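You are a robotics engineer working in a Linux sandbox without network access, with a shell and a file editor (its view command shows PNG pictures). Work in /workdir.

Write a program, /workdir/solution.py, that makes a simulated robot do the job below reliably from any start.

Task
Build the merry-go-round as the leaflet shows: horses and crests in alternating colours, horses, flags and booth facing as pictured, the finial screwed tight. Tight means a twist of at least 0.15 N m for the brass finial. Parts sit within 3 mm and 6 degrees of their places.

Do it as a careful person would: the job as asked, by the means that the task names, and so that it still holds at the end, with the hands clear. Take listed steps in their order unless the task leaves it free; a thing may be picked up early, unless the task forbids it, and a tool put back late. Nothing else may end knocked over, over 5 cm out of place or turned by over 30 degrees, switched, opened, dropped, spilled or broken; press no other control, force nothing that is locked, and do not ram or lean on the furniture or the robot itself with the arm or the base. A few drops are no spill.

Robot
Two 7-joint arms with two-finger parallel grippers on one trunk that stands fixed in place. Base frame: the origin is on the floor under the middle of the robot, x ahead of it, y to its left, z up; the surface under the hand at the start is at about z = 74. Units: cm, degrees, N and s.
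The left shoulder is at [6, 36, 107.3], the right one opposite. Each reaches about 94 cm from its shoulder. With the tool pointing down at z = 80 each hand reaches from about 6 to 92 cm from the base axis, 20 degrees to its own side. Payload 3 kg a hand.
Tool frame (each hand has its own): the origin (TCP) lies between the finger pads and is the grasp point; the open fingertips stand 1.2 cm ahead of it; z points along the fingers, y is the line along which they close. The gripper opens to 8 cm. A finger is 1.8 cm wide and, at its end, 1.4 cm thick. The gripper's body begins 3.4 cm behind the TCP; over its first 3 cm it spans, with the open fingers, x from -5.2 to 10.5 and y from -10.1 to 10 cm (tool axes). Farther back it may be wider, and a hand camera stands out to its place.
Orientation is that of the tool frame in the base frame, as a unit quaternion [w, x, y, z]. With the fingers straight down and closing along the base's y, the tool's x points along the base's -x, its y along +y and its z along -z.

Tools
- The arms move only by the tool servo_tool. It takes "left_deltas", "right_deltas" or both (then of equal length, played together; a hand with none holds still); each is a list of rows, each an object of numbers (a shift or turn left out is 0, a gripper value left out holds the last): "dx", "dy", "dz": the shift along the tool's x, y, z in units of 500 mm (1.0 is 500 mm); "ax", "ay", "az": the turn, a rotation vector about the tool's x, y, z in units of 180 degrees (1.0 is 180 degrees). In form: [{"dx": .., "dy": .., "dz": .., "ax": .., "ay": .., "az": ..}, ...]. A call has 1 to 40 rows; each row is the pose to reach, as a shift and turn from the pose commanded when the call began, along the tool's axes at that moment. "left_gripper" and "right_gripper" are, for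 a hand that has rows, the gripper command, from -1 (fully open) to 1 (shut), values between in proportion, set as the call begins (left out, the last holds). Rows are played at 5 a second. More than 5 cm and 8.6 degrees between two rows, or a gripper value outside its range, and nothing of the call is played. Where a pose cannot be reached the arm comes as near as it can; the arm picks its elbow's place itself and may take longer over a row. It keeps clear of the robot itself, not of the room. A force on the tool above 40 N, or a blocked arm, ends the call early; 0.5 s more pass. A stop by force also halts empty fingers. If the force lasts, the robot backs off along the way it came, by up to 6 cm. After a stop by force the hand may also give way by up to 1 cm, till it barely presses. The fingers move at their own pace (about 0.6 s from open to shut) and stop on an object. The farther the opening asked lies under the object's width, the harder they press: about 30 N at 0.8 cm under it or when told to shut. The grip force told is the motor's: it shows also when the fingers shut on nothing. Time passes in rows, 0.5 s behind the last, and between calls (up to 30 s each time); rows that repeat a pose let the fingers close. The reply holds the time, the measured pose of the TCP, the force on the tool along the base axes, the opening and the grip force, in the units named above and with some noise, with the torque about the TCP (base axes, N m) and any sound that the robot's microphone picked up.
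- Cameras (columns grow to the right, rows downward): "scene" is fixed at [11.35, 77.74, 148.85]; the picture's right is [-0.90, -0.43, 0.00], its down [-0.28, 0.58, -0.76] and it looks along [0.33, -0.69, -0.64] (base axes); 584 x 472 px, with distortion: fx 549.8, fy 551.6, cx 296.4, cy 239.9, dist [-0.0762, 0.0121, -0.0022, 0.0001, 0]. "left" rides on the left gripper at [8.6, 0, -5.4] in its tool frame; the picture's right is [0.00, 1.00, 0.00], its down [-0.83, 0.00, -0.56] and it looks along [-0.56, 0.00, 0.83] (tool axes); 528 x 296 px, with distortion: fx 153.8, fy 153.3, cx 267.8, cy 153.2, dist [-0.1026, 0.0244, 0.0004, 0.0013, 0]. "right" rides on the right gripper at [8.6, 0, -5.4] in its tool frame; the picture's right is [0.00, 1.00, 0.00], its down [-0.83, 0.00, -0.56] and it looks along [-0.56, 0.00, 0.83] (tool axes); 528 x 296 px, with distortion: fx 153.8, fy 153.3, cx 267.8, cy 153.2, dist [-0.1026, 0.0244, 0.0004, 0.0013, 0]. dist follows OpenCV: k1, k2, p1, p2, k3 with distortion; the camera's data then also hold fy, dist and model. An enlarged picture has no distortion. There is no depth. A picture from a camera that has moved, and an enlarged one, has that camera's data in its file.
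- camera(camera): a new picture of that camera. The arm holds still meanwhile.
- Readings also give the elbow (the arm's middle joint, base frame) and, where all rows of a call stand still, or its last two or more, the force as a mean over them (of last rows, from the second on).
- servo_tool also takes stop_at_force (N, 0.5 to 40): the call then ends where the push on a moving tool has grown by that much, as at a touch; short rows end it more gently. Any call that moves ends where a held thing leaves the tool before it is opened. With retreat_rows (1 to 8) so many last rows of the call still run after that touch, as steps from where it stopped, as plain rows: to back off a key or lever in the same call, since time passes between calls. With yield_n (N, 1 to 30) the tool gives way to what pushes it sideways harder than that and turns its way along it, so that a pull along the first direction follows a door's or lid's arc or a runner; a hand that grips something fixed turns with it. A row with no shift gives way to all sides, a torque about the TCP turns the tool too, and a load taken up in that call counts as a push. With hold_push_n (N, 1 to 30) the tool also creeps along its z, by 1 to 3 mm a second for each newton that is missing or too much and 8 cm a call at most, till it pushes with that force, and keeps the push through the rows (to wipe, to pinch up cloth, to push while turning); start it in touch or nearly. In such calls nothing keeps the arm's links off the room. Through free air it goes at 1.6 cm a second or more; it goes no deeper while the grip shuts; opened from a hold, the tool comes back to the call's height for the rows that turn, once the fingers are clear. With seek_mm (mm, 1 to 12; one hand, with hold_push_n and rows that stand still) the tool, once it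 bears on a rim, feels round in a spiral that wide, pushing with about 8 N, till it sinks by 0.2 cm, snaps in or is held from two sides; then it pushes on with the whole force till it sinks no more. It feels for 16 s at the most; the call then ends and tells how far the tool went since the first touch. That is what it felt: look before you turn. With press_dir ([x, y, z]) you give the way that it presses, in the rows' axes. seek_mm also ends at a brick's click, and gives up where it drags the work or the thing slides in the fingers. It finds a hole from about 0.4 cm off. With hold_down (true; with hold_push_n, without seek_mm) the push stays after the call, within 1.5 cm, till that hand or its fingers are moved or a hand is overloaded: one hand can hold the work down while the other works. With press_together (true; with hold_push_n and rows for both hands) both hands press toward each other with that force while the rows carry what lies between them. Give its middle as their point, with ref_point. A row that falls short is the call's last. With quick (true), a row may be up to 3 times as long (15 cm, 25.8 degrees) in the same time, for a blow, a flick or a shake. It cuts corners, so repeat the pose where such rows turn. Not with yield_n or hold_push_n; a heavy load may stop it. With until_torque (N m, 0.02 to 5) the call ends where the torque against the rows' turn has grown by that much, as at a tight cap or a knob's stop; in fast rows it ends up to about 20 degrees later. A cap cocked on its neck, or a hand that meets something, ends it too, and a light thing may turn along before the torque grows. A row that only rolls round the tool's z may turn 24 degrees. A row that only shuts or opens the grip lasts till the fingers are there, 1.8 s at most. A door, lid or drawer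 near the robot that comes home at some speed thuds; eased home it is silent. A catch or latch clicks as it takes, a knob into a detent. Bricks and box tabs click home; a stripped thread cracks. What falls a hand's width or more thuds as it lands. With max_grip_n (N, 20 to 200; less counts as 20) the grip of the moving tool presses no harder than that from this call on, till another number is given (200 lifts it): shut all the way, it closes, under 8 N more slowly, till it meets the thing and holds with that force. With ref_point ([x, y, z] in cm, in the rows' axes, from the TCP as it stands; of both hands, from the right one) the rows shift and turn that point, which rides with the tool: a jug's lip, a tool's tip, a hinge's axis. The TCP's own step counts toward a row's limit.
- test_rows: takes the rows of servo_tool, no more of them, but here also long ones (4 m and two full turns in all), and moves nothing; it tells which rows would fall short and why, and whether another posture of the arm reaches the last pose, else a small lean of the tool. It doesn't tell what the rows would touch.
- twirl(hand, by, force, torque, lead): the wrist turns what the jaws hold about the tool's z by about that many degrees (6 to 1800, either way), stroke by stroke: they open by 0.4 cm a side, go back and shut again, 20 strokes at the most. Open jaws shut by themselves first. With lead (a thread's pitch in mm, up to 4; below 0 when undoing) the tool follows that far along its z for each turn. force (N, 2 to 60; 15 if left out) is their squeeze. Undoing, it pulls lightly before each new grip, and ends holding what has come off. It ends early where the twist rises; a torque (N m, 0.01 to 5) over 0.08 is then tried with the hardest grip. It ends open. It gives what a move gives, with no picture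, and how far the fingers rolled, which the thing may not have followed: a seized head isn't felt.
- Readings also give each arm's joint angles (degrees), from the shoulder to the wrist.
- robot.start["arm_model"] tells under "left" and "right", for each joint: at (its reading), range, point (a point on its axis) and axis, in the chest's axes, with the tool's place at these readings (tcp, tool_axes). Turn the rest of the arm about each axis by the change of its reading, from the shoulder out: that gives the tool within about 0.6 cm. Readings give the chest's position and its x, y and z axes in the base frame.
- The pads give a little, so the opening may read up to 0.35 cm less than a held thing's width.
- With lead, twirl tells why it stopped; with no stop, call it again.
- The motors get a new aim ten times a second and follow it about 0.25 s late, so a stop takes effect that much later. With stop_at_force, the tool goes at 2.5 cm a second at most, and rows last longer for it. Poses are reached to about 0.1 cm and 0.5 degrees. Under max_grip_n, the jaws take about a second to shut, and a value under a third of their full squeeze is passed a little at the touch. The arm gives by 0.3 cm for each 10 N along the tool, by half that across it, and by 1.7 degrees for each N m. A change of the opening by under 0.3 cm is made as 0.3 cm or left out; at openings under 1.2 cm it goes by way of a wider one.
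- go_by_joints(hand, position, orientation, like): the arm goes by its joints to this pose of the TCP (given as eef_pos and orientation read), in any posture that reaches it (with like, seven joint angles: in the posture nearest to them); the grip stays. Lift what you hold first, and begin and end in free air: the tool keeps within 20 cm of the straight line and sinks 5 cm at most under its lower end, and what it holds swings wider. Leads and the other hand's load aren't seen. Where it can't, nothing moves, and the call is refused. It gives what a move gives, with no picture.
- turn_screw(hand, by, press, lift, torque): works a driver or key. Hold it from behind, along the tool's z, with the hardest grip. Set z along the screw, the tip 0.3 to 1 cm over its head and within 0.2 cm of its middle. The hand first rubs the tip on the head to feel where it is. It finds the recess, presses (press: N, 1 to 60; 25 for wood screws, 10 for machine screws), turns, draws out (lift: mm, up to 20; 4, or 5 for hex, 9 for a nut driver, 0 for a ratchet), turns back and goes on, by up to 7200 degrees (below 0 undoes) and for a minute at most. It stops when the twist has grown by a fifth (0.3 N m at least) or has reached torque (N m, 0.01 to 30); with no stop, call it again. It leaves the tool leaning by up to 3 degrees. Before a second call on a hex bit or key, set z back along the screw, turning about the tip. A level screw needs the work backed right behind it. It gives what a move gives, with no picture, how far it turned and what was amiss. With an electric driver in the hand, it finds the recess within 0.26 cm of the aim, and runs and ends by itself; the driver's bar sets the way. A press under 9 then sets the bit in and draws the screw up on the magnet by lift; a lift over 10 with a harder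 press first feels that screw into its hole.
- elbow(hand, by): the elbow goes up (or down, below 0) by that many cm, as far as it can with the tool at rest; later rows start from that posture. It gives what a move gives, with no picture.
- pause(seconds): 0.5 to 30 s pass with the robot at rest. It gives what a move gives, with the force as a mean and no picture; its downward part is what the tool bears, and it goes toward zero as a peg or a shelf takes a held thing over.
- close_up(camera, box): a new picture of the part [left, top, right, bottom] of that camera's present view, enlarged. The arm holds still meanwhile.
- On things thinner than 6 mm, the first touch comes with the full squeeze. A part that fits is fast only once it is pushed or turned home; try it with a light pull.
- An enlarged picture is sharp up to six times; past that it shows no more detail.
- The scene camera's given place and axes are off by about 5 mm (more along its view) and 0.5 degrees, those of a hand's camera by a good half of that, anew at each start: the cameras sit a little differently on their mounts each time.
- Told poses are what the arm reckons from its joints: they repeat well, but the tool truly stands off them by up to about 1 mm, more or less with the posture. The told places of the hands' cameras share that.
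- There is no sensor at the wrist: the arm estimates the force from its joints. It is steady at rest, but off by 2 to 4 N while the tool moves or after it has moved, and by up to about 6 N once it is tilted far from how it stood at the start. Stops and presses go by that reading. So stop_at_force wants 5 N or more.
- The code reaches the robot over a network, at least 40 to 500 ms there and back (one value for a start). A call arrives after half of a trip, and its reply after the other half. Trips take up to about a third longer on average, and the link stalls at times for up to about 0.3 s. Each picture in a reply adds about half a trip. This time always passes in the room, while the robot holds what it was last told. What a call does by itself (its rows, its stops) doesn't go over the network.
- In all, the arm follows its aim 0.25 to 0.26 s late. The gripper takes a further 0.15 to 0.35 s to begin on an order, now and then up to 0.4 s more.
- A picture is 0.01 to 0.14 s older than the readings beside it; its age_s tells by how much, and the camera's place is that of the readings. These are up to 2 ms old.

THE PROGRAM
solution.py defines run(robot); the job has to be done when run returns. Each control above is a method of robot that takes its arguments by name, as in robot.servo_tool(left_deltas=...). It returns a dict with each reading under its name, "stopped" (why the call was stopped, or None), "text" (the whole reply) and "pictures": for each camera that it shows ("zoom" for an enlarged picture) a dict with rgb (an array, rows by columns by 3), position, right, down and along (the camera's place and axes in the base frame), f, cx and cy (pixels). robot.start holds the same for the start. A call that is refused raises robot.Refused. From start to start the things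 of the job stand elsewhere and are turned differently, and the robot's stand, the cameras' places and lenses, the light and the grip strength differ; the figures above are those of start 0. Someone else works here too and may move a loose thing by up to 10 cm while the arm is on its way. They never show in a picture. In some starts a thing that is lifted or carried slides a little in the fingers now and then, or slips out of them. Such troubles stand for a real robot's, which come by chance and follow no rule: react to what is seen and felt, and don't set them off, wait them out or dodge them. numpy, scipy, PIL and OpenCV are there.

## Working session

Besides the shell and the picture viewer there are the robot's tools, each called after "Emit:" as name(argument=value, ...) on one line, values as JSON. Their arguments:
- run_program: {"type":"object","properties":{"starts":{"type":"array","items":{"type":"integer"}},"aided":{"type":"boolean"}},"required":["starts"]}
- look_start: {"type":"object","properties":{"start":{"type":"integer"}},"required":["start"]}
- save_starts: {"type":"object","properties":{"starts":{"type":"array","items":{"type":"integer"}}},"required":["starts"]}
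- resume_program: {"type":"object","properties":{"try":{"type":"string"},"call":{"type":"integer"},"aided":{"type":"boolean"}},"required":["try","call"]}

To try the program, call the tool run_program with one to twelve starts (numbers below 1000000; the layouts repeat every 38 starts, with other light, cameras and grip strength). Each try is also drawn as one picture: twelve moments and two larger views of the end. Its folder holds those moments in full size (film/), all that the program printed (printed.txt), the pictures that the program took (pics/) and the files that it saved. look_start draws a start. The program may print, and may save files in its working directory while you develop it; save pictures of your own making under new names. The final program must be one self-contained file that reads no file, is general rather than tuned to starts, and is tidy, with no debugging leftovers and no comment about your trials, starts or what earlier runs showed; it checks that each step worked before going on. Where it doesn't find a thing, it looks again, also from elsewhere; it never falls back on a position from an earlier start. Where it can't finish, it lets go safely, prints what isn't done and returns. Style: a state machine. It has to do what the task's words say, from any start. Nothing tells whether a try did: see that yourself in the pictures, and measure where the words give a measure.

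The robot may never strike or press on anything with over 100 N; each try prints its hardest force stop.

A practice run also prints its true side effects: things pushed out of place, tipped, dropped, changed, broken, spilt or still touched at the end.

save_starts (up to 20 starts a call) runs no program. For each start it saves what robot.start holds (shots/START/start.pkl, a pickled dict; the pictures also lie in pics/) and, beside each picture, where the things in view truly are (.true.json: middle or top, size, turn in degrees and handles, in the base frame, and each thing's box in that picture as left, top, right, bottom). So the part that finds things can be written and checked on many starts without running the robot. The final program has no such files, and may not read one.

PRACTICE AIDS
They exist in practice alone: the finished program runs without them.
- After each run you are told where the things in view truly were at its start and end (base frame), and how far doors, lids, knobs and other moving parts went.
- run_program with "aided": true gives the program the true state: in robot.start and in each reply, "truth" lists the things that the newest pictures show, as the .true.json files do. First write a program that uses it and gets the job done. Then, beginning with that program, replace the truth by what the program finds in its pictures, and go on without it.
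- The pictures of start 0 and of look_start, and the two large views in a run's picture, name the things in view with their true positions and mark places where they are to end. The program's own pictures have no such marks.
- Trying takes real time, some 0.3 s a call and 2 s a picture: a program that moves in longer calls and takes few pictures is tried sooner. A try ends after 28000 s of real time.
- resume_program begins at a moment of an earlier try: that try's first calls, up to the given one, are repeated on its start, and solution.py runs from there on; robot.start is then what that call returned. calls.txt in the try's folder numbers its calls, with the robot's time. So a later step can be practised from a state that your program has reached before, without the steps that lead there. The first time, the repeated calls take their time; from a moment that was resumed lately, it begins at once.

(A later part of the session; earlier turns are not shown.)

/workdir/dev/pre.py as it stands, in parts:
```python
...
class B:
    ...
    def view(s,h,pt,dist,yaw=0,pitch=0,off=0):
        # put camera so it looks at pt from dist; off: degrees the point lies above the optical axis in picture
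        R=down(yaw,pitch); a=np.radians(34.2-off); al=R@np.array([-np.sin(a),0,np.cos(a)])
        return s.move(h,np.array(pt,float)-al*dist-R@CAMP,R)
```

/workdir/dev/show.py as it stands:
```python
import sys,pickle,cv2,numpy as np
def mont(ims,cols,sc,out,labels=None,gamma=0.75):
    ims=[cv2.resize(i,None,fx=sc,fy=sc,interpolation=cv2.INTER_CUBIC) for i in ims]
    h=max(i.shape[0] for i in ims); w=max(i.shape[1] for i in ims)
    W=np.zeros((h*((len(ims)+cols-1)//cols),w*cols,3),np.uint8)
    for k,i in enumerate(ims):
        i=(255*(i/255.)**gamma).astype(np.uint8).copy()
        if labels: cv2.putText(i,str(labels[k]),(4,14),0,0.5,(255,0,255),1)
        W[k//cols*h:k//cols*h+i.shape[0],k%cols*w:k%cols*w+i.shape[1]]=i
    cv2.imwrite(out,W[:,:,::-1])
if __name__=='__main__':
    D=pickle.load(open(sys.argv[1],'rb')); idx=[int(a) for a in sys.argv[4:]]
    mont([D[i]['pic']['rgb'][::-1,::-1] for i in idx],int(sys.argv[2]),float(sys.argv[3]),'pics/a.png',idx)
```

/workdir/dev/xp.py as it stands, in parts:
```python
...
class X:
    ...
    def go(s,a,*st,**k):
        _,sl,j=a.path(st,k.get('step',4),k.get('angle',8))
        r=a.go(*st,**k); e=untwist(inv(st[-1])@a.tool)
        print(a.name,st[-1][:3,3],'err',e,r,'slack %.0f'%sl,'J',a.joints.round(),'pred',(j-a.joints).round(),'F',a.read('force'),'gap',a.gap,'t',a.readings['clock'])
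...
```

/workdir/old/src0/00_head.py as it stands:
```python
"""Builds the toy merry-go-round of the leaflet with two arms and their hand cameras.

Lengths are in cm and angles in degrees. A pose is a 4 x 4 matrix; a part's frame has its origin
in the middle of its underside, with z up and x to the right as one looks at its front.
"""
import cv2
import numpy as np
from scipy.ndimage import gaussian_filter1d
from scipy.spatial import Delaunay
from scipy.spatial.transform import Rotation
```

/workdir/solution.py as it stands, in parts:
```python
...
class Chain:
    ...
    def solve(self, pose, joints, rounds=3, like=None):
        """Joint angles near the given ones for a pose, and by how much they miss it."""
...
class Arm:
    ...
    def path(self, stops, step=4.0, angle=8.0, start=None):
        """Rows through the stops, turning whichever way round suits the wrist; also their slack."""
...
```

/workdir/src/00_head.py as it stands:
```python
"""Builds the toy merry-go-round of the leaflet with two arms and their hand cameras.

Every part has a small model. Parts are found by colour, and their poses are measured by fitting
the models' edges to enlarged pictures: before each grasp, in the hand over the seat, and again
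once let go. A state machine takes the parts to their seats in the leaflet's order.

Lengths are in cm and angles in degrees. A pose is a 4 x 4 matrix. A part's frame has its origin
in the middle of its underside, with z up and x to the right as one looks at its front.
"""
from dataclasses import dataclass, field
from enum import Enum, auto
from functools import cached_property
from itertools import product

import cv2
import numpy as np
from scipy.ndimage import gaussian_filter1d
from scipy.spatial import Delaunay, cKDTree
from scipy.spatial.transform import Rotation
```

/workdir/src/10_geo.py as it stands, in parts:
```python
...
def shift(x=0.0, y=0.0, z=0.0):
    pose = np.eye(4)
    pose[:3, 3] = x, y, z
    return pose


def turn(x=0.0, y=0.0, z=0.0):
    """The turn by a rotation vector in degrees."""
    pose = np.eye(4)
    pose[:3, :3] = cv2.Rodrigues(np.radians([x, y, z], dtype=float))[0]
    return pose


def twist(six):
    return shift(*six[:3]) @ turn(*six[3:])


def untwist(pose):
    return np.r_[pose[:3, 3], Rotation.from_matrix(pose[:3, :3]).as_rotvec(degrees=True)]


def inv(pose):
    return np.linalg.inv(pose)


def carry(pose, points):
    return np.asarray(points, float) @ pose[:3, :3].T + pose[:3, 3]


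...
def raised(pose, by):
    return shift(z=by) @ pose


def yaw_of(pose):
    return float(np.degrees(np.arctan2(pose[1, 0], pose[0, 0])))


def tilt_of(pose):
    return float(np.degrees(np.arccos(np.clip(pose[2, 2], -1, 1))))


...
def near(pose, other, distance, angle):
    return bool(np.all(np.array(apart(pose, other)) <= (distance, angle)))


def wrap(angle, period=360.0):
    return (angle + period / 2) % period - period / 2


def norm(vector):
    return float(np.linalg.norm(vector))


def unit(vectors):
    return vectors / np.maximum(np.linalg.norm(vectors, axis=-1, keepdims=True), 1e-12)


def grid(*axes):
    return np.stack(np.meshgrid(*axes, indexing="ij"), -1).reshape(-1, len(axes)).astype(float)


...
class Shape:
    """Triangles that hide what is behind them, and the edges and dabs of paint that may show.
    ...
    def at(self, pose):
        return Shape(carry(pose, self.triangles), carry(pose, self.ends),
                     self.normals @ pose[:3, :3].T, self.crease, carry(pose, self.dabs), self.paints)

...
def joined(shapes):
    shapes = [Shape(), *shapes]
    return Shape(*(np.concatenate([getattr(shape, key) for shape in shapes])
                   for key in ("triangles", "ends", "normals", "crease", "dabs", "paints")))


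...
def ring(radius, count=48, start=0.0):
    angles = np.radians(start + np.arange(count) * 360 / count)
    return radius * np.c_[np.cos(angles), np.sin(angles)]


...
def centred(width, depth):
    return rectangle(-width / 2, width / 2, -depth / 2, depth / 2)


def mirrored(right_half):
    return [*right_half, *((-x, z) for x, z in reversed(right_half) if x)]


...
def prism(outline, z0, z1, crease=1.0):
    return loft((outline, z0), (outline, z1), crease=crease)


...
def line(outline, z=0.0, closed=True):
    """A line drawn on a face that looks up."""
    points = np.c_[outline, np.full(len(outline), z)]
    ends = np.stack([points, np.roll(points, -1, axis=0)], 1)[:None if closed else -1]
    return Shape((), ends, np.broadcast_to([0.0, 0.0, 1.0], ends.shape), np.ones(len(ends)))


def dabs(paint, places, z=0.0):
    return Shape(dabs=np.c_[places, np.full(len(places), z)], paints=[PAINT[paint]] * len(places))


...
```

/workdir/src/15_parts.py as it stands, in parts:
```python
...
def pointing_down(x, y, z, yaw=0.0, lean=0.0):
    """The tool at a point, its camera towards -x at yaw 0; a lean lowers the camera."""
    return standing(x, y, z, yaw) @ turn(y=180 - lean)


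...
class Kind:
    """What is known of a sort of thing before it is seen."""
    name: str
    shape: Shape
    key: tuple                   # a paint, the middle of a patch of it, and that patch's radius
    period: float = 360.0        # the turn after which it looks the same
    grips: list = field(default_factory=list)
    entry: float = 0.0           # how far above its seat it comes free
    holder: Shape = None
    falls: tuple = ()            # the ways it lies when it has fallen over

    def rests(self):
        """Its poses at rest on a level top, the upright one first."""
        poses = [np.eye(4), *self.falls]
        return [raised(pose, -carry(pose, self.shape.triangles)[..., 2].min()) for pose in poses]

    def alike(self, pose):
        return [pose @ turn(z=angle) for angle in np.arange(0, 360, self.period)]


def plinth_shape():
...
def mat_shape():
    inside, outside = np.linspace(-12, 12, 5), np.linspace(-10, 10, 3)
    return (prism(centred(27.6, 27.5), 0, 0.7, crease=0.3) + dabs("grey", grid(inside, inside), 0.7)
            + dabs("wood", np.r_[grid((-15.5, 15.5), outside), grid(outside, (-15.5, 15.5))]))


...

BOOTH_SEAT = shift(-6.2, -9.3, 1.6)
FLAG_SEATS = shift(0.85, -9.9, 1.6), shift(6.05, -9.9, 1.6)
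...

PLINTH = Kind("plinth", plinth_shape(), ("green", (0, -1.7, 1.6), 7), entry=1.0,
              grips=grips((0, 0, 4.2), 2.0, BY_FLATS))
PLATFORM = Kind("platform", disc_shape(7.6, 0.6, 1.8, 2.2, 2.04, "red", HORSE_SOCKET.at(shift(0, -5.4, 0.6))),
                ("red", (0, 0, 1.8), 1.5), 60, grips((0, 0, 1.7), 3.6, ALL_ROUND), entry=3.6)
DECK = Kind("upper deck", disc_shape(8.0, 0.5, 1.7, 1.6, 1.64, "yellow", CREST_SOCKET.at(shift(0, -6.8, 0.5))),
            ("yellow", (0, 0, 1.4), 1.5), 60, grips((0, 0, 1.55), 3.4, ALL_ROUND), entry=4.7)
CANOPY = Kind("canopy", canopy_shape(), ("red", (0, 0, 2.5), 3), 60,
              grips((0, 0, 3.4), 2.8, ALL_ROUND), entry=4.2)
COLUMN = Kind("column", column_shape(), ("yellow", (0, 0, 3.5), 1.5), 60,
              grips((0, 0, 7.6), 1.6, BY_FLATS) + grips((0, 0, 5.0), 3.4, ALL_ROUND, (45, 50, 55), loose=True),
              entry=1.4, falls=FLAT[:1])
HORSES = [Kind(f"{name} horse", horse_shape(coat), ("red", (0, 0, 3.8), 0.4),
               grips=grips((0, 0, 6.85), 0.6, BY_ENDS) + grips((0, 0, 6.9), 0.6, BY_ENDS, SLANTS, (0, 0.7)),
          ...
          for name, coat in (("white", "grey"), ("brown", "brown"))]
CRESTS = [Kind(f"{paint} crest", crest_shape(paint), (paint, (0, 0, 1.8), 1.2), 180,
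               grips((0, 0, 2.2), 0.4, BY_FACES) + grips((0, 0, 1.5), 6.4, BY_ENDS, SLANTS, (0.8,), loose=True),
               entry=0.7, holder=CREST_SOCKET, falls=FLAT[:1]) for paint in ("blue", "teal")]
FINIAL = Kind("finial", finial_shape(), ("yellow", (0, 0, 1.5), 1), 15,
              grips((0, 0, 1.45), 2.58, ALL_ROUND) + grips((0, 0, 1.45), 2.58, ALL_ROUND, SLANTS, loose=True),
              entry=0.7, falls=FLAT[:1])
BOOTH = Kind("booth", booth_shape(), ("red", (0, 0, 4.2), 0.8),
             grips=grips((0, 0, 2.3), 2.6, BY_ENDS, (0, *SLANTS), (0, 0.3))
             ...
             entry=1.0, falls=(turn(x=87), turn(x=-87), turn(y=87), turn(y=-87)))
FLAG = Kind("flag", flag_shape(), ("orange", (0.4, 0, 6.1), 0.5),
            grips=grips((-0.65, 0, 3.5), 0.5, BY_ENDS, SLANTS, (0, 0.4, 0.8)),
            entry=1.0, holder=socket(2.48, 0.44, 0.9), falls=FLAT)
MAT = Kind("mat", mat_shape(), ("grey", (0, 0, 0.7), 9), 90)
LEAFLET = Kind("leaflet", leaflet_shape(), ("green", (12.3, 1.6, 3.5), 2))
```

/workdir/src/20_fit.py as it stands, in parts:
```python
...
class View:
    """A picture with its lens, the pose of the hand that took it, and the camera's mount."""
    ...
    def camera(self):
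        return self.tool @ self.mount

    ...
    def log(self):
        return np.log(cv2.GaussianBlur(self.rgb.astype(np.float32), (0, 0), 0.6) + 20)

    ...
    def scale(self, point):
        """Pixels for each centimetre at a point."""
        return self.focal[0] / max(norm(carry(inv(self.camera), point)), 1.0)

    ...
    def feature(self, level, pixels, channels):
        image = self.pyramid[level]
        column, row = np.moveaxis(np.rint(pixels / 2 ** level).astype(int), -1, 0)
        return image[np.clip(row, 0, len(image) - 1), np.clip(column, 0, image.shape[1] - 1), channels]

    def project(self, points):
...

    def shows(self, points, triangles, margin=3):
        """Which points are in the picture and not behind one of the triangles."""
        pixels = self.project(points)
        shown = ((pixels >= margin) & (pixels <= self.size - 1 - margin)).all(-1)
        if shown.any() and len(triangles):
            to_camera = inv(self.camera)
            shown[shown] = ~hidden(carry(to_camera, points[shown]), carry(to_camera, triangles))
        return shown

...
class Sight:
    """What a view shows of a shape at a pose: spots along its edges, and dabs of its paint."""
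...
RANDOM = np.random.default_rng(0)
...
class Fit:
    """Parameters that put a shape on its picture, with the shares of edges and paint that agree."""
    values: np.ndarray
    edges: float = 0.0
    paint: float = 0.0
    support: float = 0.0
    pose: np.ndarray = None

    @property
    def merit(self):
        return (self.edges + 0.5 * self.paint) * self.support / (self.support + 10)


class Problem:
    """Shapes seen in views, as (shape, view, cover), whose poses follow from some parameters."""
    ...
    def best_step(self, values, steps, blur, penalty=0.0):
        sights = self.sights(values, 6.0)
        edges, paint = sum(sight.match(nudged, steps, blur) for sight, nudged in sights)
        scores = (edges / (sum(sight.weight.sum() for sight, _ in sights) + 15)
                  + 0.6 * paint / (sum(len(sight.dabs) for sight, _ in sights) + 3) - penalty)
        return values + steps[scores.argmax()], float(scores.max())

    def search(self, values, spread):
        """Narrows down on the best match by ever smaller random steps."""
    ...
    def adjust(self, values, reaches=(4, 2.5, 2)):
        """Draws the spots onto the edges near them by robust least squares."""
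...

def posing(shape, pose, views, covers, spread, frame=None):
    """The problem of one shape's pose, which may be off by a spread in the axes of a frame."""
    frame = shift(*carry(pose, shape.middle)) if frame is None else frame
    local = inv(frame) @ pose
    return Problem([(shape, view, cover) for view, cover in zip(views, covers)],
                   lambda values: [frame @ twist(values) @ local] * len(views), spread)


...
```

```bash
cd /workdir && cat > src/30_arm.py <<'E'


# ---------------------------------------------------------------- arms

SIDE = {"left": 1, "right": -1}
MOUNT = shift(8.6, 0, -5.5) @ turn(y=-34.2) @ turn(z=90)
ROW_UNITS = np.array([50.0, 50.0, 50.0, 180.0, 180.0, 180.0])


def finger_boxes(gap):
    """Rounded boxes in the tool's frame, as (pose, half sizes, radius)."""
    pieces = ((0.9, 0.0, 1.42, -0.8, 1.29, 0.45), (1.05, 0.65, 2.15, -2.0, -0.5, 0.2),
              (1.05, 0.5, 2.75, -3.6, -1.8, 0.2))
    return [(shift(0, side * (gap + y0 + y1) / 2, (z0 + z1) / 2), (x, (y1 - y0) / 2, (z1 - z0) / 2), radius)
            for side in (1, -1) for x, y0, y1, z0, z1, radius in pieces]


PALM = [(shift(z=-5.5), (2.3, 10.2, 2.1), 0.5), (shift(z=-8.25), (3.1, 10.2, 2.25), 0.5),
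        (shift(-4.0, 0, -6.2), (1.2, 1.6, 1.8), 0.1)]
BRACKETS = [(shift(9.2, 0, -6.55) @ turn(y=-34.2), (1.15, 1.15, 2.15), 0.1),
            (shift(5.4, 0, -8.3) @ turn(y=-21), (3.0, 0.9, 0.9), 0.1),
            (shift(z=-17), (4.6, 4.6, 7.2), 2.0), (shift(0, 4.5, -13.5), (3.0, 4.5, 2.5), 1.0)]


def box_shape(boxes):
    return joined(prism(centred(2 * x, 2 * y), -z, z).at(pose) for pose, (x, y, z), _ in boxes)


@lru_cache
def hand_triangles(gap):
    return box_shape(finger_boxes(gap) + PALM).triangles


def pad_shape(gap):
    """The finger pads, whose edges show where the camera sits on the hand."""
    arc = ring(0.5, 12)[:4] + (0.4, 0.79)
    pad = prism(np.array(mirrored([(0.9, -0.44), *arc])), -gap / 2 - 0.925, -gap / 2 - 0.012, crease=0)
    seam = line([(0.45, gap / 2 + 0.925), (-0.79, gap / 2 + 0.925)], 0.9, closed=False)
    pad = pad.at(turn(x=90)) + seam.at(turn(y=90))
    shanks = box_shape([box for box in finger_boxes(gap) if box[0][2, 3] < 0])
    return pad + pad.at(np.diag([1.0, -1.0, 1.0, 1.0])) + Shape(shanks.triangles)


def between(start, end, step, angle, long_way=False):
    """Poses from one to another, easing in and out, no farther apart than a step and an angle."""
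    qz, qw = Rotation.from_matrix(end[:3, :3] @ start[:3, :3].T).as_quat()[2:]
    yaw = wrap(np.degrees(2 * np.arctan2(qz, qw)))
    lean = untwist(turn(z=-yaw) @ end @ inv(start))[3:]
    if long_way:
        yaw -= np.copysign(360, yaw)
    travel = end[:3, 3] - start[:3, 3]
    count = int(np.ceil(max(norm(travel) / step, (abs(yaw) + norm(lean)) / angle, 1)))
    speeds = np.r_[0.4, np.ones(count - 1), 0.6] if count > 1 else np.ones(1)
    poses = []
    for share in np.cumsum(speeds) / speeds.sum():
        pose = turn(z=share * yaw) @ turn(*(share * lean)) @ start
        pose[:3, 3] = start[:3, 3] + share * travel
        poses.append(pose)
    return poses


class Chain:
    """An arm's joints, to tell beforehand where it can go."""

    def __init__(self, model, chest, side):
        self.at, self.range = np.array(model["at"]), np.array(model["range"])
        self.points, self.axes = np.array(model["point"]), unit(np.array(model["axis"]))
        self.rest = shift(*model["tcp"])
        self.rest[:3, :3] = Rotation.from_matrix(np.array(model["tool_axes"]).T).as_matrix()
        self.chest, self.side = chest, side

    def forward(self, joints):
        """The tool's pose, and a point on each joint's axis with that axis."""
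        frame, points, axes = self.chest, [], []
        for point, axis, angle in zip(self.points, self.axes, joints - self.at):
            points.append(carry(frame, point))
            axes.append(frame[:3, :3] @ axis)
            step = turn(*(axis * angle))
            step[:3, 3] = point - step[:3, :3] @ point
            frame = frame @ step
        return frame @ self.rest, np.array(points), np.array(axes)

    def follow(self, pose, joints):
        """Joint angles for a pose near the given ones, and their slack to the limits in degrees."""
        joints = np.array(joints, float)
        for _ in range(20):
            tool, points, axes = self.forward(joints)
            error = np.r_[(pose[:3, 3] - tool[:3, 3]) / 30, np.radians(untwist(pose @ inv(tool))[3:])]
            if norm(error) < 0.01:
                room = np.minimum(joints - self.range[:, 0], self.range[:, 1] - joints)
                room[3] = min(3 * room[3], joints[3] - 25)
                return joints, room.min()
            jacobian = np.c_[np.cross(axes, tool[:3, 3] - points) / 30, axes].T
            change = np.degrees(jacobian.T @ np.linalg.solve(jacobian @ jacobian.T + 2e-3 * np.eye(6), error))
            joints += change / max(np.abs(change).max() / 20, 1)
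        return joints, -90.0

    def reach(self, pose):
        """The same for a pose anywhere, with the elbow up."""
        x, y, _ = carry(pose, (0, 0, -21)) - carry(self.chest, self.points[0])
        azimuth = np.degrees(np.arctan2(y, x))
        yaw = np.degrees(np.arctan2(pose[1, 0] + pose[0, 1], pose[0, 0] - pose[1, 1])) + 180
        middle = self.range[6].mean()
        roll = middle + wrap(self.side * (yaw - azimuth) - middle)
        return self.follow(pose, [-self.side * azimuth, 5, 0, 115, 0, 60, roll])

    def trace(self, poses, joints):
        """The joint angles at each pose of a path, and their least slack."""
        postures, least = [], np.inf
        for pose in poses:
            joints, slack = self.follow(pose, joints)
            postures, least = postures + [joints], min(least, slack)
            if least < 0:
                break
        return postures, least


class Arm:
    """One arm with its gripper and camera."""

    def __init__(self, robot, name, readings):
        self.robot, self.name, self.readings = robot, name, readings
        chest = shift(*readings["chest position"])
        chest[:3, :3] = np.array(readings["chest axes"]).T
        self.chain = Chain(robot.start["arm_model"][name], chest, SIDE[name])
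        self.lens = robot.start["pictures"][name]
        self.mount, self.cast = MOUNT, (0.0, 0.0)
        self.aim = self.pose

    def read(self, key):
        return np.array(self.readings[f"{self.name}_{key}"], float)

    @property
    def pose(self):
        pose = shift(*self.read("eef_pos"))
        pose[:3, :3] = Rotation.from_quat(np.roll(self.read("orientation"), -1)).as_matrix()
        return pose

    @property
    def joints(self):
        return self.read("joint angles")

    @property
    def gap(self):
        return float(self.read("finger_gap"))

    def call(self, control, **arguments):
        reply = getattr(self.robot, control)(**arguments)
        self.readings.update(reply)
        return reply

    def act(self, control, **arguments):
        """Calls a control that moves the arm in its own way."""
        reply = self.call(control, hand=self.name, **arguments)
        self.aim = self.pose
        return reply

    def play(self, poses, gap=None, **options):
        """Sends poses as rows, which count from the last aim; tells why it stopped early, if it did."""
        while poses:
            steps = [untwist(inv(self.aim) @ pose) for pose in poses[:40]]
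            count = next((i for i, step in enumerate(steps) if norm(step[3:]) > 165), len(steps))
            options[f"{self.name}_deltas"] = [
                dict(zip(("dx", "dy", "dz", "ax", "ay", "az"), (step / ROW_UNITS).tolist())) for step in steps[:count]]
            if gap is not None:
                options[f"{self.name}_gripper"] = float(np.clip(1 - gap / 4, -1, 1))
            stopped = self.call("servo_tool", **options)["stopped"]
            aim, poses = poses[count - 1], poses[count:]
            self.aim = aim if not stopped and near(aim, self.pose, 0.12, 0.6) else self.pose
            if stopped or not near(aim, self.pose, 0.8, 4):
                return stopped or "fell short"
        return None

    def move(self, *stops, step=2.0, angle=6.0, **options):
        """Goes straight from stop to stop and comes to rest."""
        poses = [self.aim]
        for stop in stops:
            poses += between(poses[-1], stop, step, angle)
        return self.play(poses[1:] + poses[-1:], **options)

    def set_gap(self, gap, **options):
        return self.play([self.aim] * 3, gap=gap, **options)

    def view_of(self, picture):
        """The camera's axes are told more finely than the tool's."""
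        tool = self.pose
        axes = np.c_[picture["right"], picture["down"], picture["along"]]
        tool[:3, :3] = Rotation.from_matrix(axes @ MOUNT[:3, :3].T).as_matrix()
        return View(picture, tool, self.mount, self.gap, self.cast)

    def look(self):
        return self.view_of(self.call("camera", camera=self.name)["pictures"][self.name])

    def look_closely(self, points, margin=1.15):
        """An enlarged picture that holds these points of the base frame."""
        wide = View(self.lens, self.pose, self.mount, self.gap)
        pixels = np.clip(wide.project(np.reshape(points, (-1, 3))), 0, wide.size)
        low, high = pixels.min(0), pixels.max(0)
        half = wide.size / 2 * np.clip(margin * ((high - low) / wide.size).max(), 1 / 6, 0.8)
        middle = np.clip((low + high) / 2, half, wide.size - half)
        box = np.round(np.r_[middle - half, middle + half]).astype(int).tolist()
        return self.view_of(self.call("close_up", camera=self.name, box=box)["pictures"]["zoom"])
E
sed -i 's/from functools import cached_property/from functools import cached_property, lru_cache/' src/00_head.py
cat > dev/lib.py <<'E'
import glob,pickle,sys,json,time
src=''.join(open(f).read() for f in sorted(glob.glob('/workdir/src/*.py')))
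open('/tmp/libsrc.py','w').write(src)
exec(compile(src,'/tmp/libsrc.py','exec'))
np.set_printoptions(precision=2,suppress=True,linewidth=200)
sys.path.insert(0,'/workdir/dev')
from show import mont
NOM=shift(8.6,0,-5.4)@turn(y=-34.2)@turn(z=90)
def campose(c):
    T=np.eye(4); M=np.c_[c['right'],c['down'],c['along']]; u,_,v=np.linalg.svd(M); T[:3,:3]=u@v; T[:3,3]=c['position']; return T
def M7():
    p=pickle.load(open('/workdir/data/plinth_final.pkl','rb'))
    return {h:NOM@twist(np.array([p[f'm{h}{i}'] for i in range(6)])) for h in ('left','right')}
def mkview(d,mount=None):
    if 'tool' in d: tool=d['tool'].copy()
    else:
        tool=campose(d['pic'])@inv(NOM); tool[:3,3]=d['p']
    return View(d['pic'],tool,MOUNT if mount is None else mount,d['gap'])
def overlay(view,items,sc=2,cover=None,colour=(0,255,255)):
    im=cv2.resize(view.rgb,None,fx=sc,fy=sc,interpolation=cv2.INTER_CUBIC)
    for shape,pose in items:
        s=Sight(shape,pose,view,np.zeros((0,3,3)) if cover is None else cover,4.0/sc)
        for u in s.pixels:
            x,y=np.round((u+0.5)*sc-0.5).astype(int); im[y:y+1,x:x+1]=colour
    return im
class FakeRobot:
    def __init__(s,n): s.start=pickle.load(open(f'/workdir/shots/{n}/start.pkl','rb'))
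def truth(n):
    out=[]
    for c in ('scene','left','right'):
        for t in json.load(open(f'/workdir/shots/{n}/pics/000_{c}.true.json'))['things']:
            if not any(u['centre']==t['centre'] for u in out): out.append(t)
    return out
E
python - <<'E'
import sys; sys.path.insert(0,'dev')
from lib import *
print(MOUNT)
r=FakeRobot(3); rd=dict(r.start)
for h in SIDE:
    a=Arm(r,h,rd)
    for yaw in (0,60,90,120,180,-120,-90,-60):
        for lean in (0,40):
            t=time.time(); j,s=a.chain.reach(pointing_down(60,0,82,yaw,lean)); print(h,yaw,lean,j.round(),round(s),round(time.time()-t,4))
for k in (PLINTH,PLATFORM,DECK,CANOPY,COLUMN,HORSES[0],CRESTS[0],FINIAL,BOOTH,FLAG,MAT,LEAFLET):
    t=time.time(); print(k.name,len(k.shape.triangles),len(k.shape.ends),len(k.shape.skin),k.shape.radius,time.time()-t)
E
```

```text
[[ 0.   -0.83 -0.56  8.6 ]
 [ 1.    0.    0.    0.  ]
 [ 0.   -0.56  0.83 -5.5 ]
 [ 0.    0.    0.    1.  ]]
left 0 0 [ 34.  37.   0. 104.  -0.  39.  34.] 62 0.0016
left 0 40 [ 72.  45. -45. 115. -66.  -3. 112.] 7 0.002
left 60 0 [ 34.  37.   0. 104.  -0.  39.  94.] 25 0.0012
left 60 40 [ 51.  44. -10.  96. -39.  58. 129.] -10 0.0011
left 90 0 [ 34.  37.   0. 104.  -0.  39. 124.] -5 0.0011
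left 90 40 [ 46.  53.  -5.  75. -25.  81. 142.] -23 0.0015
left 120 0 [  34.   37.    0.  104.   -0.   39. -206.] 3 0.0011
left 120 40 [  40.   64.   -3.   54.  -12.  100. -200.] 9 0.0013
left 180 0 [  34.   37.    0.  104.   -0.   39. -146.] 62 0.0011
left 180 40 [  26.   62.    4.   58.   15.   96. -155.] 33 0.0013
left -120 0 [ 34.  37.   0. 104.  -0.  39. -86.] 62 0.0014
left -120 40 [  16.   42.   11.   99.   42.   52. -126.] 57 0.0015
left -90 0 [ 34.  37.   0. 104.  -0.  39. -56.] 62 0.0017
left -90 40 [  10.   38.   21.  111.   60.   26. -118.] 59 0.0017
left -60 0 [ 34.  37.   0. 104.  -0.  39. -26.] 62 0.0011
left -60 40 [-10.  50.  51. 119.  50. -14. -95.] 19 0.0018
right 0 0 [ 34.  37.  -0. 104.   0.  39.  34.] 62 0.0011
right 0 40 [ 72.  45. -45. 115. -66.  -3. 112.] 7 0.0018
right 60 0 [ 34.  37.  -0. 104.   0.  39. -26.] 62 0.0011
right 60 40 [-10.  50.  51. 119.  50. -14. -95.] 19 0.0019
right 90 0 [ 34.  37.  -0. 104.   0.  39. -56.] 62 0.0011
right 90 40 [  10.   38.   21.  111.   60.   26. -118.] 59 0.0016
right 120 0 [ 34.  37.  -0. 104.   0.  39. -86.] 62 0.0011
right 120 40 [  16.   42.   11.   99.   42.   52. -126.] 57 0.0013
right 180 0 [  34.   37.   -0.  104.    0.   39. -146.] 62 0.0011
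right 180 40 [  26.   62.    4.   59.   15.   96. -155.] 34 0.0013
right -120 0 [  34.   37.   -0.  104.    0.   39. -206.] 3 0.001
right -120 40 [  40.   64.   -3.   54.  -12.  100. -200.] 9 0.0013
right -90 0 [ 34.  37.  -0. 104.   0.  39. 124.] -5 0.0011
right -90 40 [ 46.  53.  -5.  75. -25.  81. 142.] -23 0.0013
right -60 0 [ 34.  37.  -0. 104.   0.  39.  94.] 25 0.0011
right -60 40 [ 51.  43. -10.  96. -39.  58. 129.] -10 0.001
plinth 424 366 4639 13.261637342349548 0.06181669235229492
platform 792 678 2323 7.679192665899197 0.053728580474853516
upper deck 792 678 2370 8.039900496896713 0.06161046028137207
canopy 380 360 1357 6.058258825768342 0.035634517669677734
column 596 474 812 5.804524097632811 0.04706406593322754
white horse 158 123 202 3.945934616792326 0.008177757263183594
blue crest 104 115 186 3.3170016581243975 0.005547523498535156
finial 440 372 171 1.8882796403075472 0.019162893295288086
booth 32 36 270 2.819122203807419 0.003148317337036133
flag 50 41 144 3.9206632092032594 0.003885984420776367
mat 12 12 7688 19.483967768398717 0.06511759757995605
leaflet 12 16 11752 25.720517102111305 0.11866402626037598
```

```bash
cd /workdir && python - <<'E'
import re
s=open('src/15_parts.py').read()
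s=s.replace("    key: tuple                   # a paint, the middle of a patch of it, and that patch's radius\n","")
s=s.replace('plinth_shape(), ("green", (0, -1.7, 1.6), 7), entry=1.0,\n              grips','plinth_shape(), entry=1.0, grips')
s=s.replace('("red", (0, 0, 1.8), 1.5), ','').replace('("yellow", (0, 0, 1.4), 1.5), ','').replace('("red", (0, 0, 2.5), 3), ','').replace('("yellow", (0, 0, 3.5), 1.5), ','')
s=s.replace(' ("red", (0, 0, 3.8), 0.4),','').replace('(paint, (0, 0, 1.8), 1.2), ','').replace('("yellow", (0, 0, 1.5), 1), ','').replace(' ("red", (0, 0, 4.2), 0.8),','').replace(' ("orange", (0.4, 0, 6.1), 0.5),','')
s=s.replace('("grey", (0, 0, 0.7), 9), ','').replace(', ("green", (12.3, 1.6, 3.5), 2))',')')
s=s.replace('''        """Its poses at rest on a level top, the upright one first."""
        poses = [np.eye(4), *self.falls]
        return [raised(pose, -carry(pose, self.shape.triangles)[..., 2].min()) for pose in poses]
''','''        """Its poses at rest with its middle over the origin, the upright one first."""
        poses = [fall @ shift(*-self.shape.middle) for fall in (np.eye(4), *self.falls)]
        return [raised(pose, -carry(pose, self.shape.triangles)[..., 2].min()) for pose in poses]
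''')
open('src/15_parts.py','w').write(s)
E
tail -32 src/15_parts.py
cat > src/40_world.py <<'E'


# ---------------------------------------------------------------- what stands where

# By how much a pose may be off, as shifts and turns in the base axes.
ROUGH = (0.6, 0.6, 0.15, 1.5, 1.5, 8)
CLOSE = (0.3, 0.3, 0.1, 1.0, 1.0, 3)


@dataclass(eq=False)
class Thing:
    """A thing that has been seen. Its carrier, if any, is an arm or another thing."""
    kind: Kind
    local: np.ndarray
    carrier: object = None

    @property
    def pose(self):
        return self.local if self.carrier is None else self.carrier.pose @ self.local

    @pose.setter
    def pose(self, pose):
        self.local = pose if self.carrier is None else inv(self.carrier.pose) @ pose

    @property
    def middle(self):
        return carry(self.pose, self.kind.shape.middle)

    @property
    def skin(self):
        return carry(self.pose, self.kind.shape.skin)

    def pass_to(self, carrier):
        pose, self.carrier = self.pose, carrier
        self.pose = pose

    def rides_on(self, carrier):
        return self is carrier or self.carrier is carrier or (
            isinstance(self.carrier, Thing) and self.carrier.rides_on(carrier))


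class World:
    """The table and all that has been seen on it."""

    def __init__(self, table):
        self.table = table
        self.things = []
        self.clutter = np.zeros((0, 3))

    def add(self, kind, pose):
        self.things.append(Thing(kind, pose))
        return self.things[-1]

    def all_of(self, *kinds):
        return [thing for thing in self.things if thing.kind in kinds]

    def level(self, points):
        """The height of the table or the mat under each point."""
        flat = np.array(points, float)[..., :2]
        heights = np.full(flat.shape[:-1], self.table)
        for mat in self.all_of(MAT):
            inside = np.abs((flat - mat.pose[:2, 3]) @ mat.pose[:2, :2]).max(-1) < MAT_SIDE / 2
            heights = np.where(inside, self.table + MAT_HEIGHT, heights)
        return heights

    def cover(self, view, middle, radius, without=()):
        """The triangles that may stand between a camera and a ball."""
        eye = view.camera[:3, 3]
        ray, triangles = middle - eye, [carry(view.tool, hand_triangles(view.gap))] if view.gap is not None else []
        for thing in self.things:
            share = np.clip((thing.middle - eye) @ ray / (ray @ ray), 0, 1)
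            in_line = norm(eye + share * ray - thing.middle) < thing.kind.shape.radius + radius
            if in_line and thing.kind is not MAT and thing not in without:
                triangles.append(carry(thing.pose, thing.kind.shape.triangles))
        return np.concatenate([np.zeros((0, 3, 3)), *triangles])

    def sightings(self, shape, pose, views, without=()):
        """The views that may show a shape, each with what may hide it."""
        middle = carry(pose, shape.middle)
        return [(shape, view, self.cover(view, middle, shape.radius + 1, without)) for view in views
                if view.frames(middle, -0.7 * shape.radius * view.scale(middle))]

    def measure(self, shape, pose, views, spread, without=(), **options):
        return fit(self.sightings(shape, pose, views, without), pose, spread, **options)

    def paint_peaks(self, shape, rest, views, centre, reach):
        """The places round a centre where a shape's paints are best matched, with their scores."""
        step = max(shape.radius / 12, 0.25)
        rim, half = int(shape.radius / step) + 2, int(reach / step)
        axis = step * np.arange(-half - rim, half + rim + 1)
        places = (grid(axis, axis) + centre[:2]).reshape(len(axis), len(axis), 2)
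        ground, marks = self.level(places), carry(rest, shape.dabs)

        @lru_cache(None)
        def layer(paint, height):
            points = np.dstack([places, ground + height * step])
            total, weight = 0.0, 0.5
            for view in views:
                seen = view.frames(points) * view.scale(centre)
                total += seen * view.feature(view.level(centre, 0.7 * step), view.project(points), 2 + paint)
                weight += seen
            return total / weight

        def score(yaw):
            cells = np.rint(carry(turn(z=yaw), marks) / step).astype(int) + (rim, rim, 0)
            shares = [np.mean([layer(paint, z)[x:x + 2 * half + 1, y:y + 2 * half + 1]
                               for x, y, z in cells[shape.paints == paint]], axis=0) for paint in set(shape.paints)]
            return np.exp(np.log(np.array(shares) + 0.1).mean(0)) - 0.1

        scores = np.max([score(yaw) for yaw in range(0, 360, 15)], axis=0)
        peaks = (scores >= maximum_filter(scores, 9)) & (scores > 0.2)
        return list(zip(scores[peaks], places[rim:-rim, rim:-rim][peaks]))

    def settle(self, kind, rest, place, views, without=()):
        """The best fit of a thing that rests near a place, turned any way."""
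        shape, base = kind.shape, shift(*place, float(self.level(place)))
        sightings = self.sightings(shape, base @ rest, views, without)
        if not sightings:
            return Fit()
        slack = max(shape.radius / 10, 0.35)
        spread = np.array([slack, slack, 0.2, 2.0, 2.0, 8]) / np.repeat([1, max(shape.radius / 8, 1)], 3)
        steps = RANDOM.normal(size=(300, 6)) * spread * (1, 1, 0, 0, 0, 1)
        trials = []
        for yaw in np.arange(0, kind.period if tilt_of(rest) < 1 else 360, 2.5 * spread[5]):
            problem = posing(sightings, base @ turn(z=yaw) @ rest, spread)
            values, score = problem.best_step(np.zeros(6), steps, slack / 2)
            trials.append((score, problem.poses_for(values)[0]))
        trials.sort(key=lambda trial: -trial[0])
        return max((fit(sightings, pose, spread * (0.5, 0.5, 1, 1, 1, 0.5), tries=1) for _, pose in trials[:3]),
                   key=lambda found: found.merit)

    def is_taken(self, place, without=()):
        return any(np.linalg.norm(thing.skin[:, :2] - place, axis=1).min() < 0.6 for thing in self.things
                   if thing.kind not in (MAT, LEAFLET) and thing not in without)

    def spot(self, kinds, views, centre, reach, count, fallen=False, without=()):
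        """Yields kinds with their fits at the likeliest few places round a centre."""
        peaks = [(score, place, kind, rest) for kind in kinds for rest in kind.rests()[:None if fallen else 1]
                 for score, place in self.paint_peaks(kind.shape, rest, views, centre, reach)]
        peaks.sort(key=lambda peak: -peak[0])
        free = (peak for peak in peaks if not self.is_taken(peak[1], without))
        for _, place, kind, rest in islice(free, count):
            yield kind, self.settle(kind, rest, place, views, without)
E
python - <<'E'
s=open('/workdir/src/00_head.py').read()
s=s.replace('from itertools import product','from itertools import islice, product').replace('import gaussian_filter1d','import gaussian_filter1d, maximum_filter')
open('/workdir/src/00_head.py','w').write(s)
s=open('/workdir/src/15_parts.py').read()
s=s.replace('prism(centred(27.6, 27.5), 0, 0.7, crease=0.3) + dabs("grey", grid(inside, inside), 0.7)','prism(centred(MAT_SIDE, MAT_SIDE), 0, MAT_HEIGHT, crease=0.3) + dabs("grey", grid(inside, inside), MAT_HEIGHT)')
s=s.replace('BOOTH_SEAT = shift','MAT_SIDE, MAT_HEIGHT = 27.6, 0.7\nBOOTH_SEAT = shift')
open('/workdir/src/15_parts.py','w').write(s)
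s=open('/workdir/src/20_fit.py').read()
s=s.replace('''    def shows(self, points, triangles, margin=3):
        """Which points are in the picture and not behind one of the triangles."""
        pixels = self.project(points)
        shown = ((pixels >= margin) & (pixels <= self.size - 1 - margin)).all(-1)
''','''    def frames(self, points, margin=3):
        pixels = self.project(points)
        return ((pixels >= margin) & (pixels <= self.size - 1 - margin)).all(-1)

    def shows(self, points, triangles):
        """Which points are in the picture and not behind one of the triangles."""
        shown = self.frames(points)
''')
s=s.replace("    values: np.ndarray\n    edges","    values: np.ndarray = None\n    edges")
i=s.index('def posing(')
s=s[:i]+'''def posing(sightings, pose, spread, frame=None):
    """The problem of one shape's pose, which may be off by a spread in the axes of a frame."""
    frame = shift(*carry(pose, sightings[0][0].middle)) if frame is None else frame
    local = inv(frame) @ pose
    return Problem(sightings, lambda values: [frame @ twist(values) @ local] * len(sightings), spread)


def fit(sightings, pose, spread, frame=None, tries=2):
    """The best fit from the given pose and from searches round it."""
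    if not sightings:
        return Fit()
    problem, start = posing(sightings, pose, spread, frame), np.zeros(6)
    fits = [problem.adjust(start)]
    while len(fits) <= tries and (len(fits) == 1 or max(f.edges for f in fits) < 0.7):
        fits.append(problem.adjust(problem.search(start, problem.spread)))
    best = max(fits, key=lambda found: found.merit)
    best.pose = problem.poses_for(best.values)[0]
    return best
'''
open('/workdir/src/20_fit.py','w').write(s)
E
cat > dev/t1.py <<'E'
from lib import *
def sv(n):
    r=FakeRobot(n); rd=dict(r.start); P=r.start['pictures']
    return [View(P['scene'],campose(P['scene']),np.eye(4),None)]+[Arm(r,h,rd).view_of(P[h]) for h in SIDE]
if __name__=='__main__':
  for n in map(int,sys.argv[1:]):
    V=sv(n); W=World(74.0); t=time.time()
    pl=[t_ for t_ in truth(n) if 'plinth' in t_['name']]
    out=list(W.spot([PLINTH],V,np.array([60,0,74.]),35,3))
    print(n,pl and (pl[0]['centre'][:2],wrap(pl[0]['yaw']+90)),'%.1fs'%(time.time()-t))
    for k,f in out:
        if f.pose is not None: print('    ',carry(f.pose,k.shape.middle),round(yaw_of(f.pose)),'e %.2f p %.2f s %.0f m %.2f'%(f.edges,f.paint,f.support,f.merit))
E
cd dev && python t1.py 0 1 2 3 4 5
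```

```text
SLANTS = (-65, -60, -55, -50, -45, -40, -35, -30, 25, 30, 35, 40, 45, 50, 55, 60, 65)
FLAT = turn(x=90), turn(x=-90)

PLINTH = Kind("plinth", plinth_shape(), entry=1.0, grips=grips((0, 0, 4.2), 2.0, BY_FLATS))
PLATFORM = Kind("platform", disc_shape(7.6, 0.6, 1.8, 2.2, 2.04, "red", HORSE_SOCKET.at(shift(0, -5.4, 0.6))),
                60, grips((0, 0, 1.7), 3.6, ALL_ROUND), entry=3.6)
DECK = Kind("upper deck", disc_shape(8.0, 0.5, 1.7, 1.6, 1.64, "yellow", CREST_SOCKET.at(shift(0, -6.8, 0.5))),
            60, grips((0, 0, 1.55), 3.4, ALL_ROUND), entry=4.7)
CANOPY = Kind("canopy", canopy_shape(), 60,
              grips((0, 0, 3.4), 2.8, ALL_ROUND), entry=4.2)
COLUMN = Kind("column", column_shape(), 60,
              grips((0, 0, 7.6), 1.6, BY_FLATS) + grips((0, 0, 5.0), 3.4, ALL_ROUND, (45, 50, 55), loose=True),
              entry=1.4, falls=FLAT[:1])
HORSES = [Kind(f"{name} horse", horse_shape(coat),
               grips=grips((0, 0, 6.85), 0.6, BY_ENDS) + grips((0, 0, 6.9), 0.6, BY_ENDS, SLANTS, (0, 0.7)),
               entry=0.9, holder=HORSE_SOCKET, falls=FLAT)
          for name, coat in (("white", "grey"), ("brown", "brown"))]
CRESTS = [Kind(f"{paint} crest", crest_shape(paint), 180,
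               grips((0, 0, 2.2), 0.4, BY_FACES) + grips((0, 0, 1.5), 6.4, BY_ENDS, SLANTS, (0.8,), loose=True),
               entry=0.7, holder=CREST_SOCKET, falls=FLAT[:1]) for paint in ("blue", "teal")]
FINIAL = Kind("finial", finial_shape(), 15,
              grips((0, 0, 1.45), 2.58, ALL_ROUND) + grips((0, 0, 1.45), 2.58, ALL_ROUND, SLANTS, loose=True),
              entry=0.7, falls=FLAT[:1])
BOOTH = Kind("booth", booth_shape(),
             grips=grips((0, 0, 2.3), 2.6, BY_ENDS, (0, *SLANTS), (0, 0.3))
             + grips((0, 0, 2.3), 2.0, BY_FACES, (0, *SLANTS), (0, 0.3)),
             entry=1.0, falls=(turn(x=87), turn(x=-87), turn(y=87), turn(y=-87)))
FLAG = Kind("flag", flag_shape(),
            grips=grips((-0.65, 0, 3.5), 0.5, BY_ENDS, SLANTS, (0, 0.4, 0.8)),
            entry=1.0, holder=socket(2.48, 0.44, 0.9), falls=FLAT)
MAT = Kind("mat", mat_shape(), 90)
LEAFLET = Kind("leaflet", leaflet_shape())
0 ([48.8, -7.7], 169.0) 1.8s
     [48.78 -7.71 76.92] 79 e 0.58 p 0.95 s 715 m 1.04
     [58.67 -9.82 76.88] -103 e 0.25 p 0.53 s 706 m 0.50
     [35.98 -3.72 77.05] 169 e 0.24 p 0.51 s 538 m 0.48
1 ([63.9, -2.1], -3.0) 2.0s
     [63.77 -1.84 76.97] -93 e 0.72 p 0.91 s 743 m 1.15
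     [54.77 -1.23 76.97] 86 e 0.28 p 0.49 s 739 m 0.52
     [70.21 -2.04 76.78] 86 e 0.30 p 0.56 s 617 m 0.57
2 ([70.9, 4.0], -27.0) 1.6s
     [70.95  4.09 76.51] -117 e 0.66 p 0.94 s 563 m 1.11
     [74.09 13.89 76.87] -24 e 0.24 p 0.52 s 542 m 0.49
     [60.91  9.56 76.84] 58 e 0.21 p 0.52 s 611 m 0.47
3 ([55.0, 1.7], 0.0) 1.8s
     [55.22  1.61 76.55] -90 e 0.69 p 0.97 s 832 m 1.16
     [67.46  2.21 76.94] -90 e 0.23 p 0.52 s 693 m 0.48
     [53.84 14.31 76.91] -89 e 0.25 p 0.48 s 826 m 0.48
4 ([65.0, -9.4], -7.0) 1.7s
     [65.31 -9.47 76.9 ] -96 e 0.67 p 0.94 s 608 m 1.12
     [64.64  1.23 76.94] -83 e 0.32 p 0.44 s 612 m 0.53
     [53.48 -8.94 76.82] 90 e 0.23 p 0.49 s 667 m 0.47
5 ([52.9, 1.7], -175.0) 1.7s
     [52.98  1.81 77.17] 95 e 0.63 p 0.74 s 703 m 0.98
     [ 54.08 -10.1   76.91] 96 e 0.27 p 0.40 s 667 m 0.47
     [43.58  1.   77.14] -85 e 0.35 p 0.37 s 535 m 0.52
```

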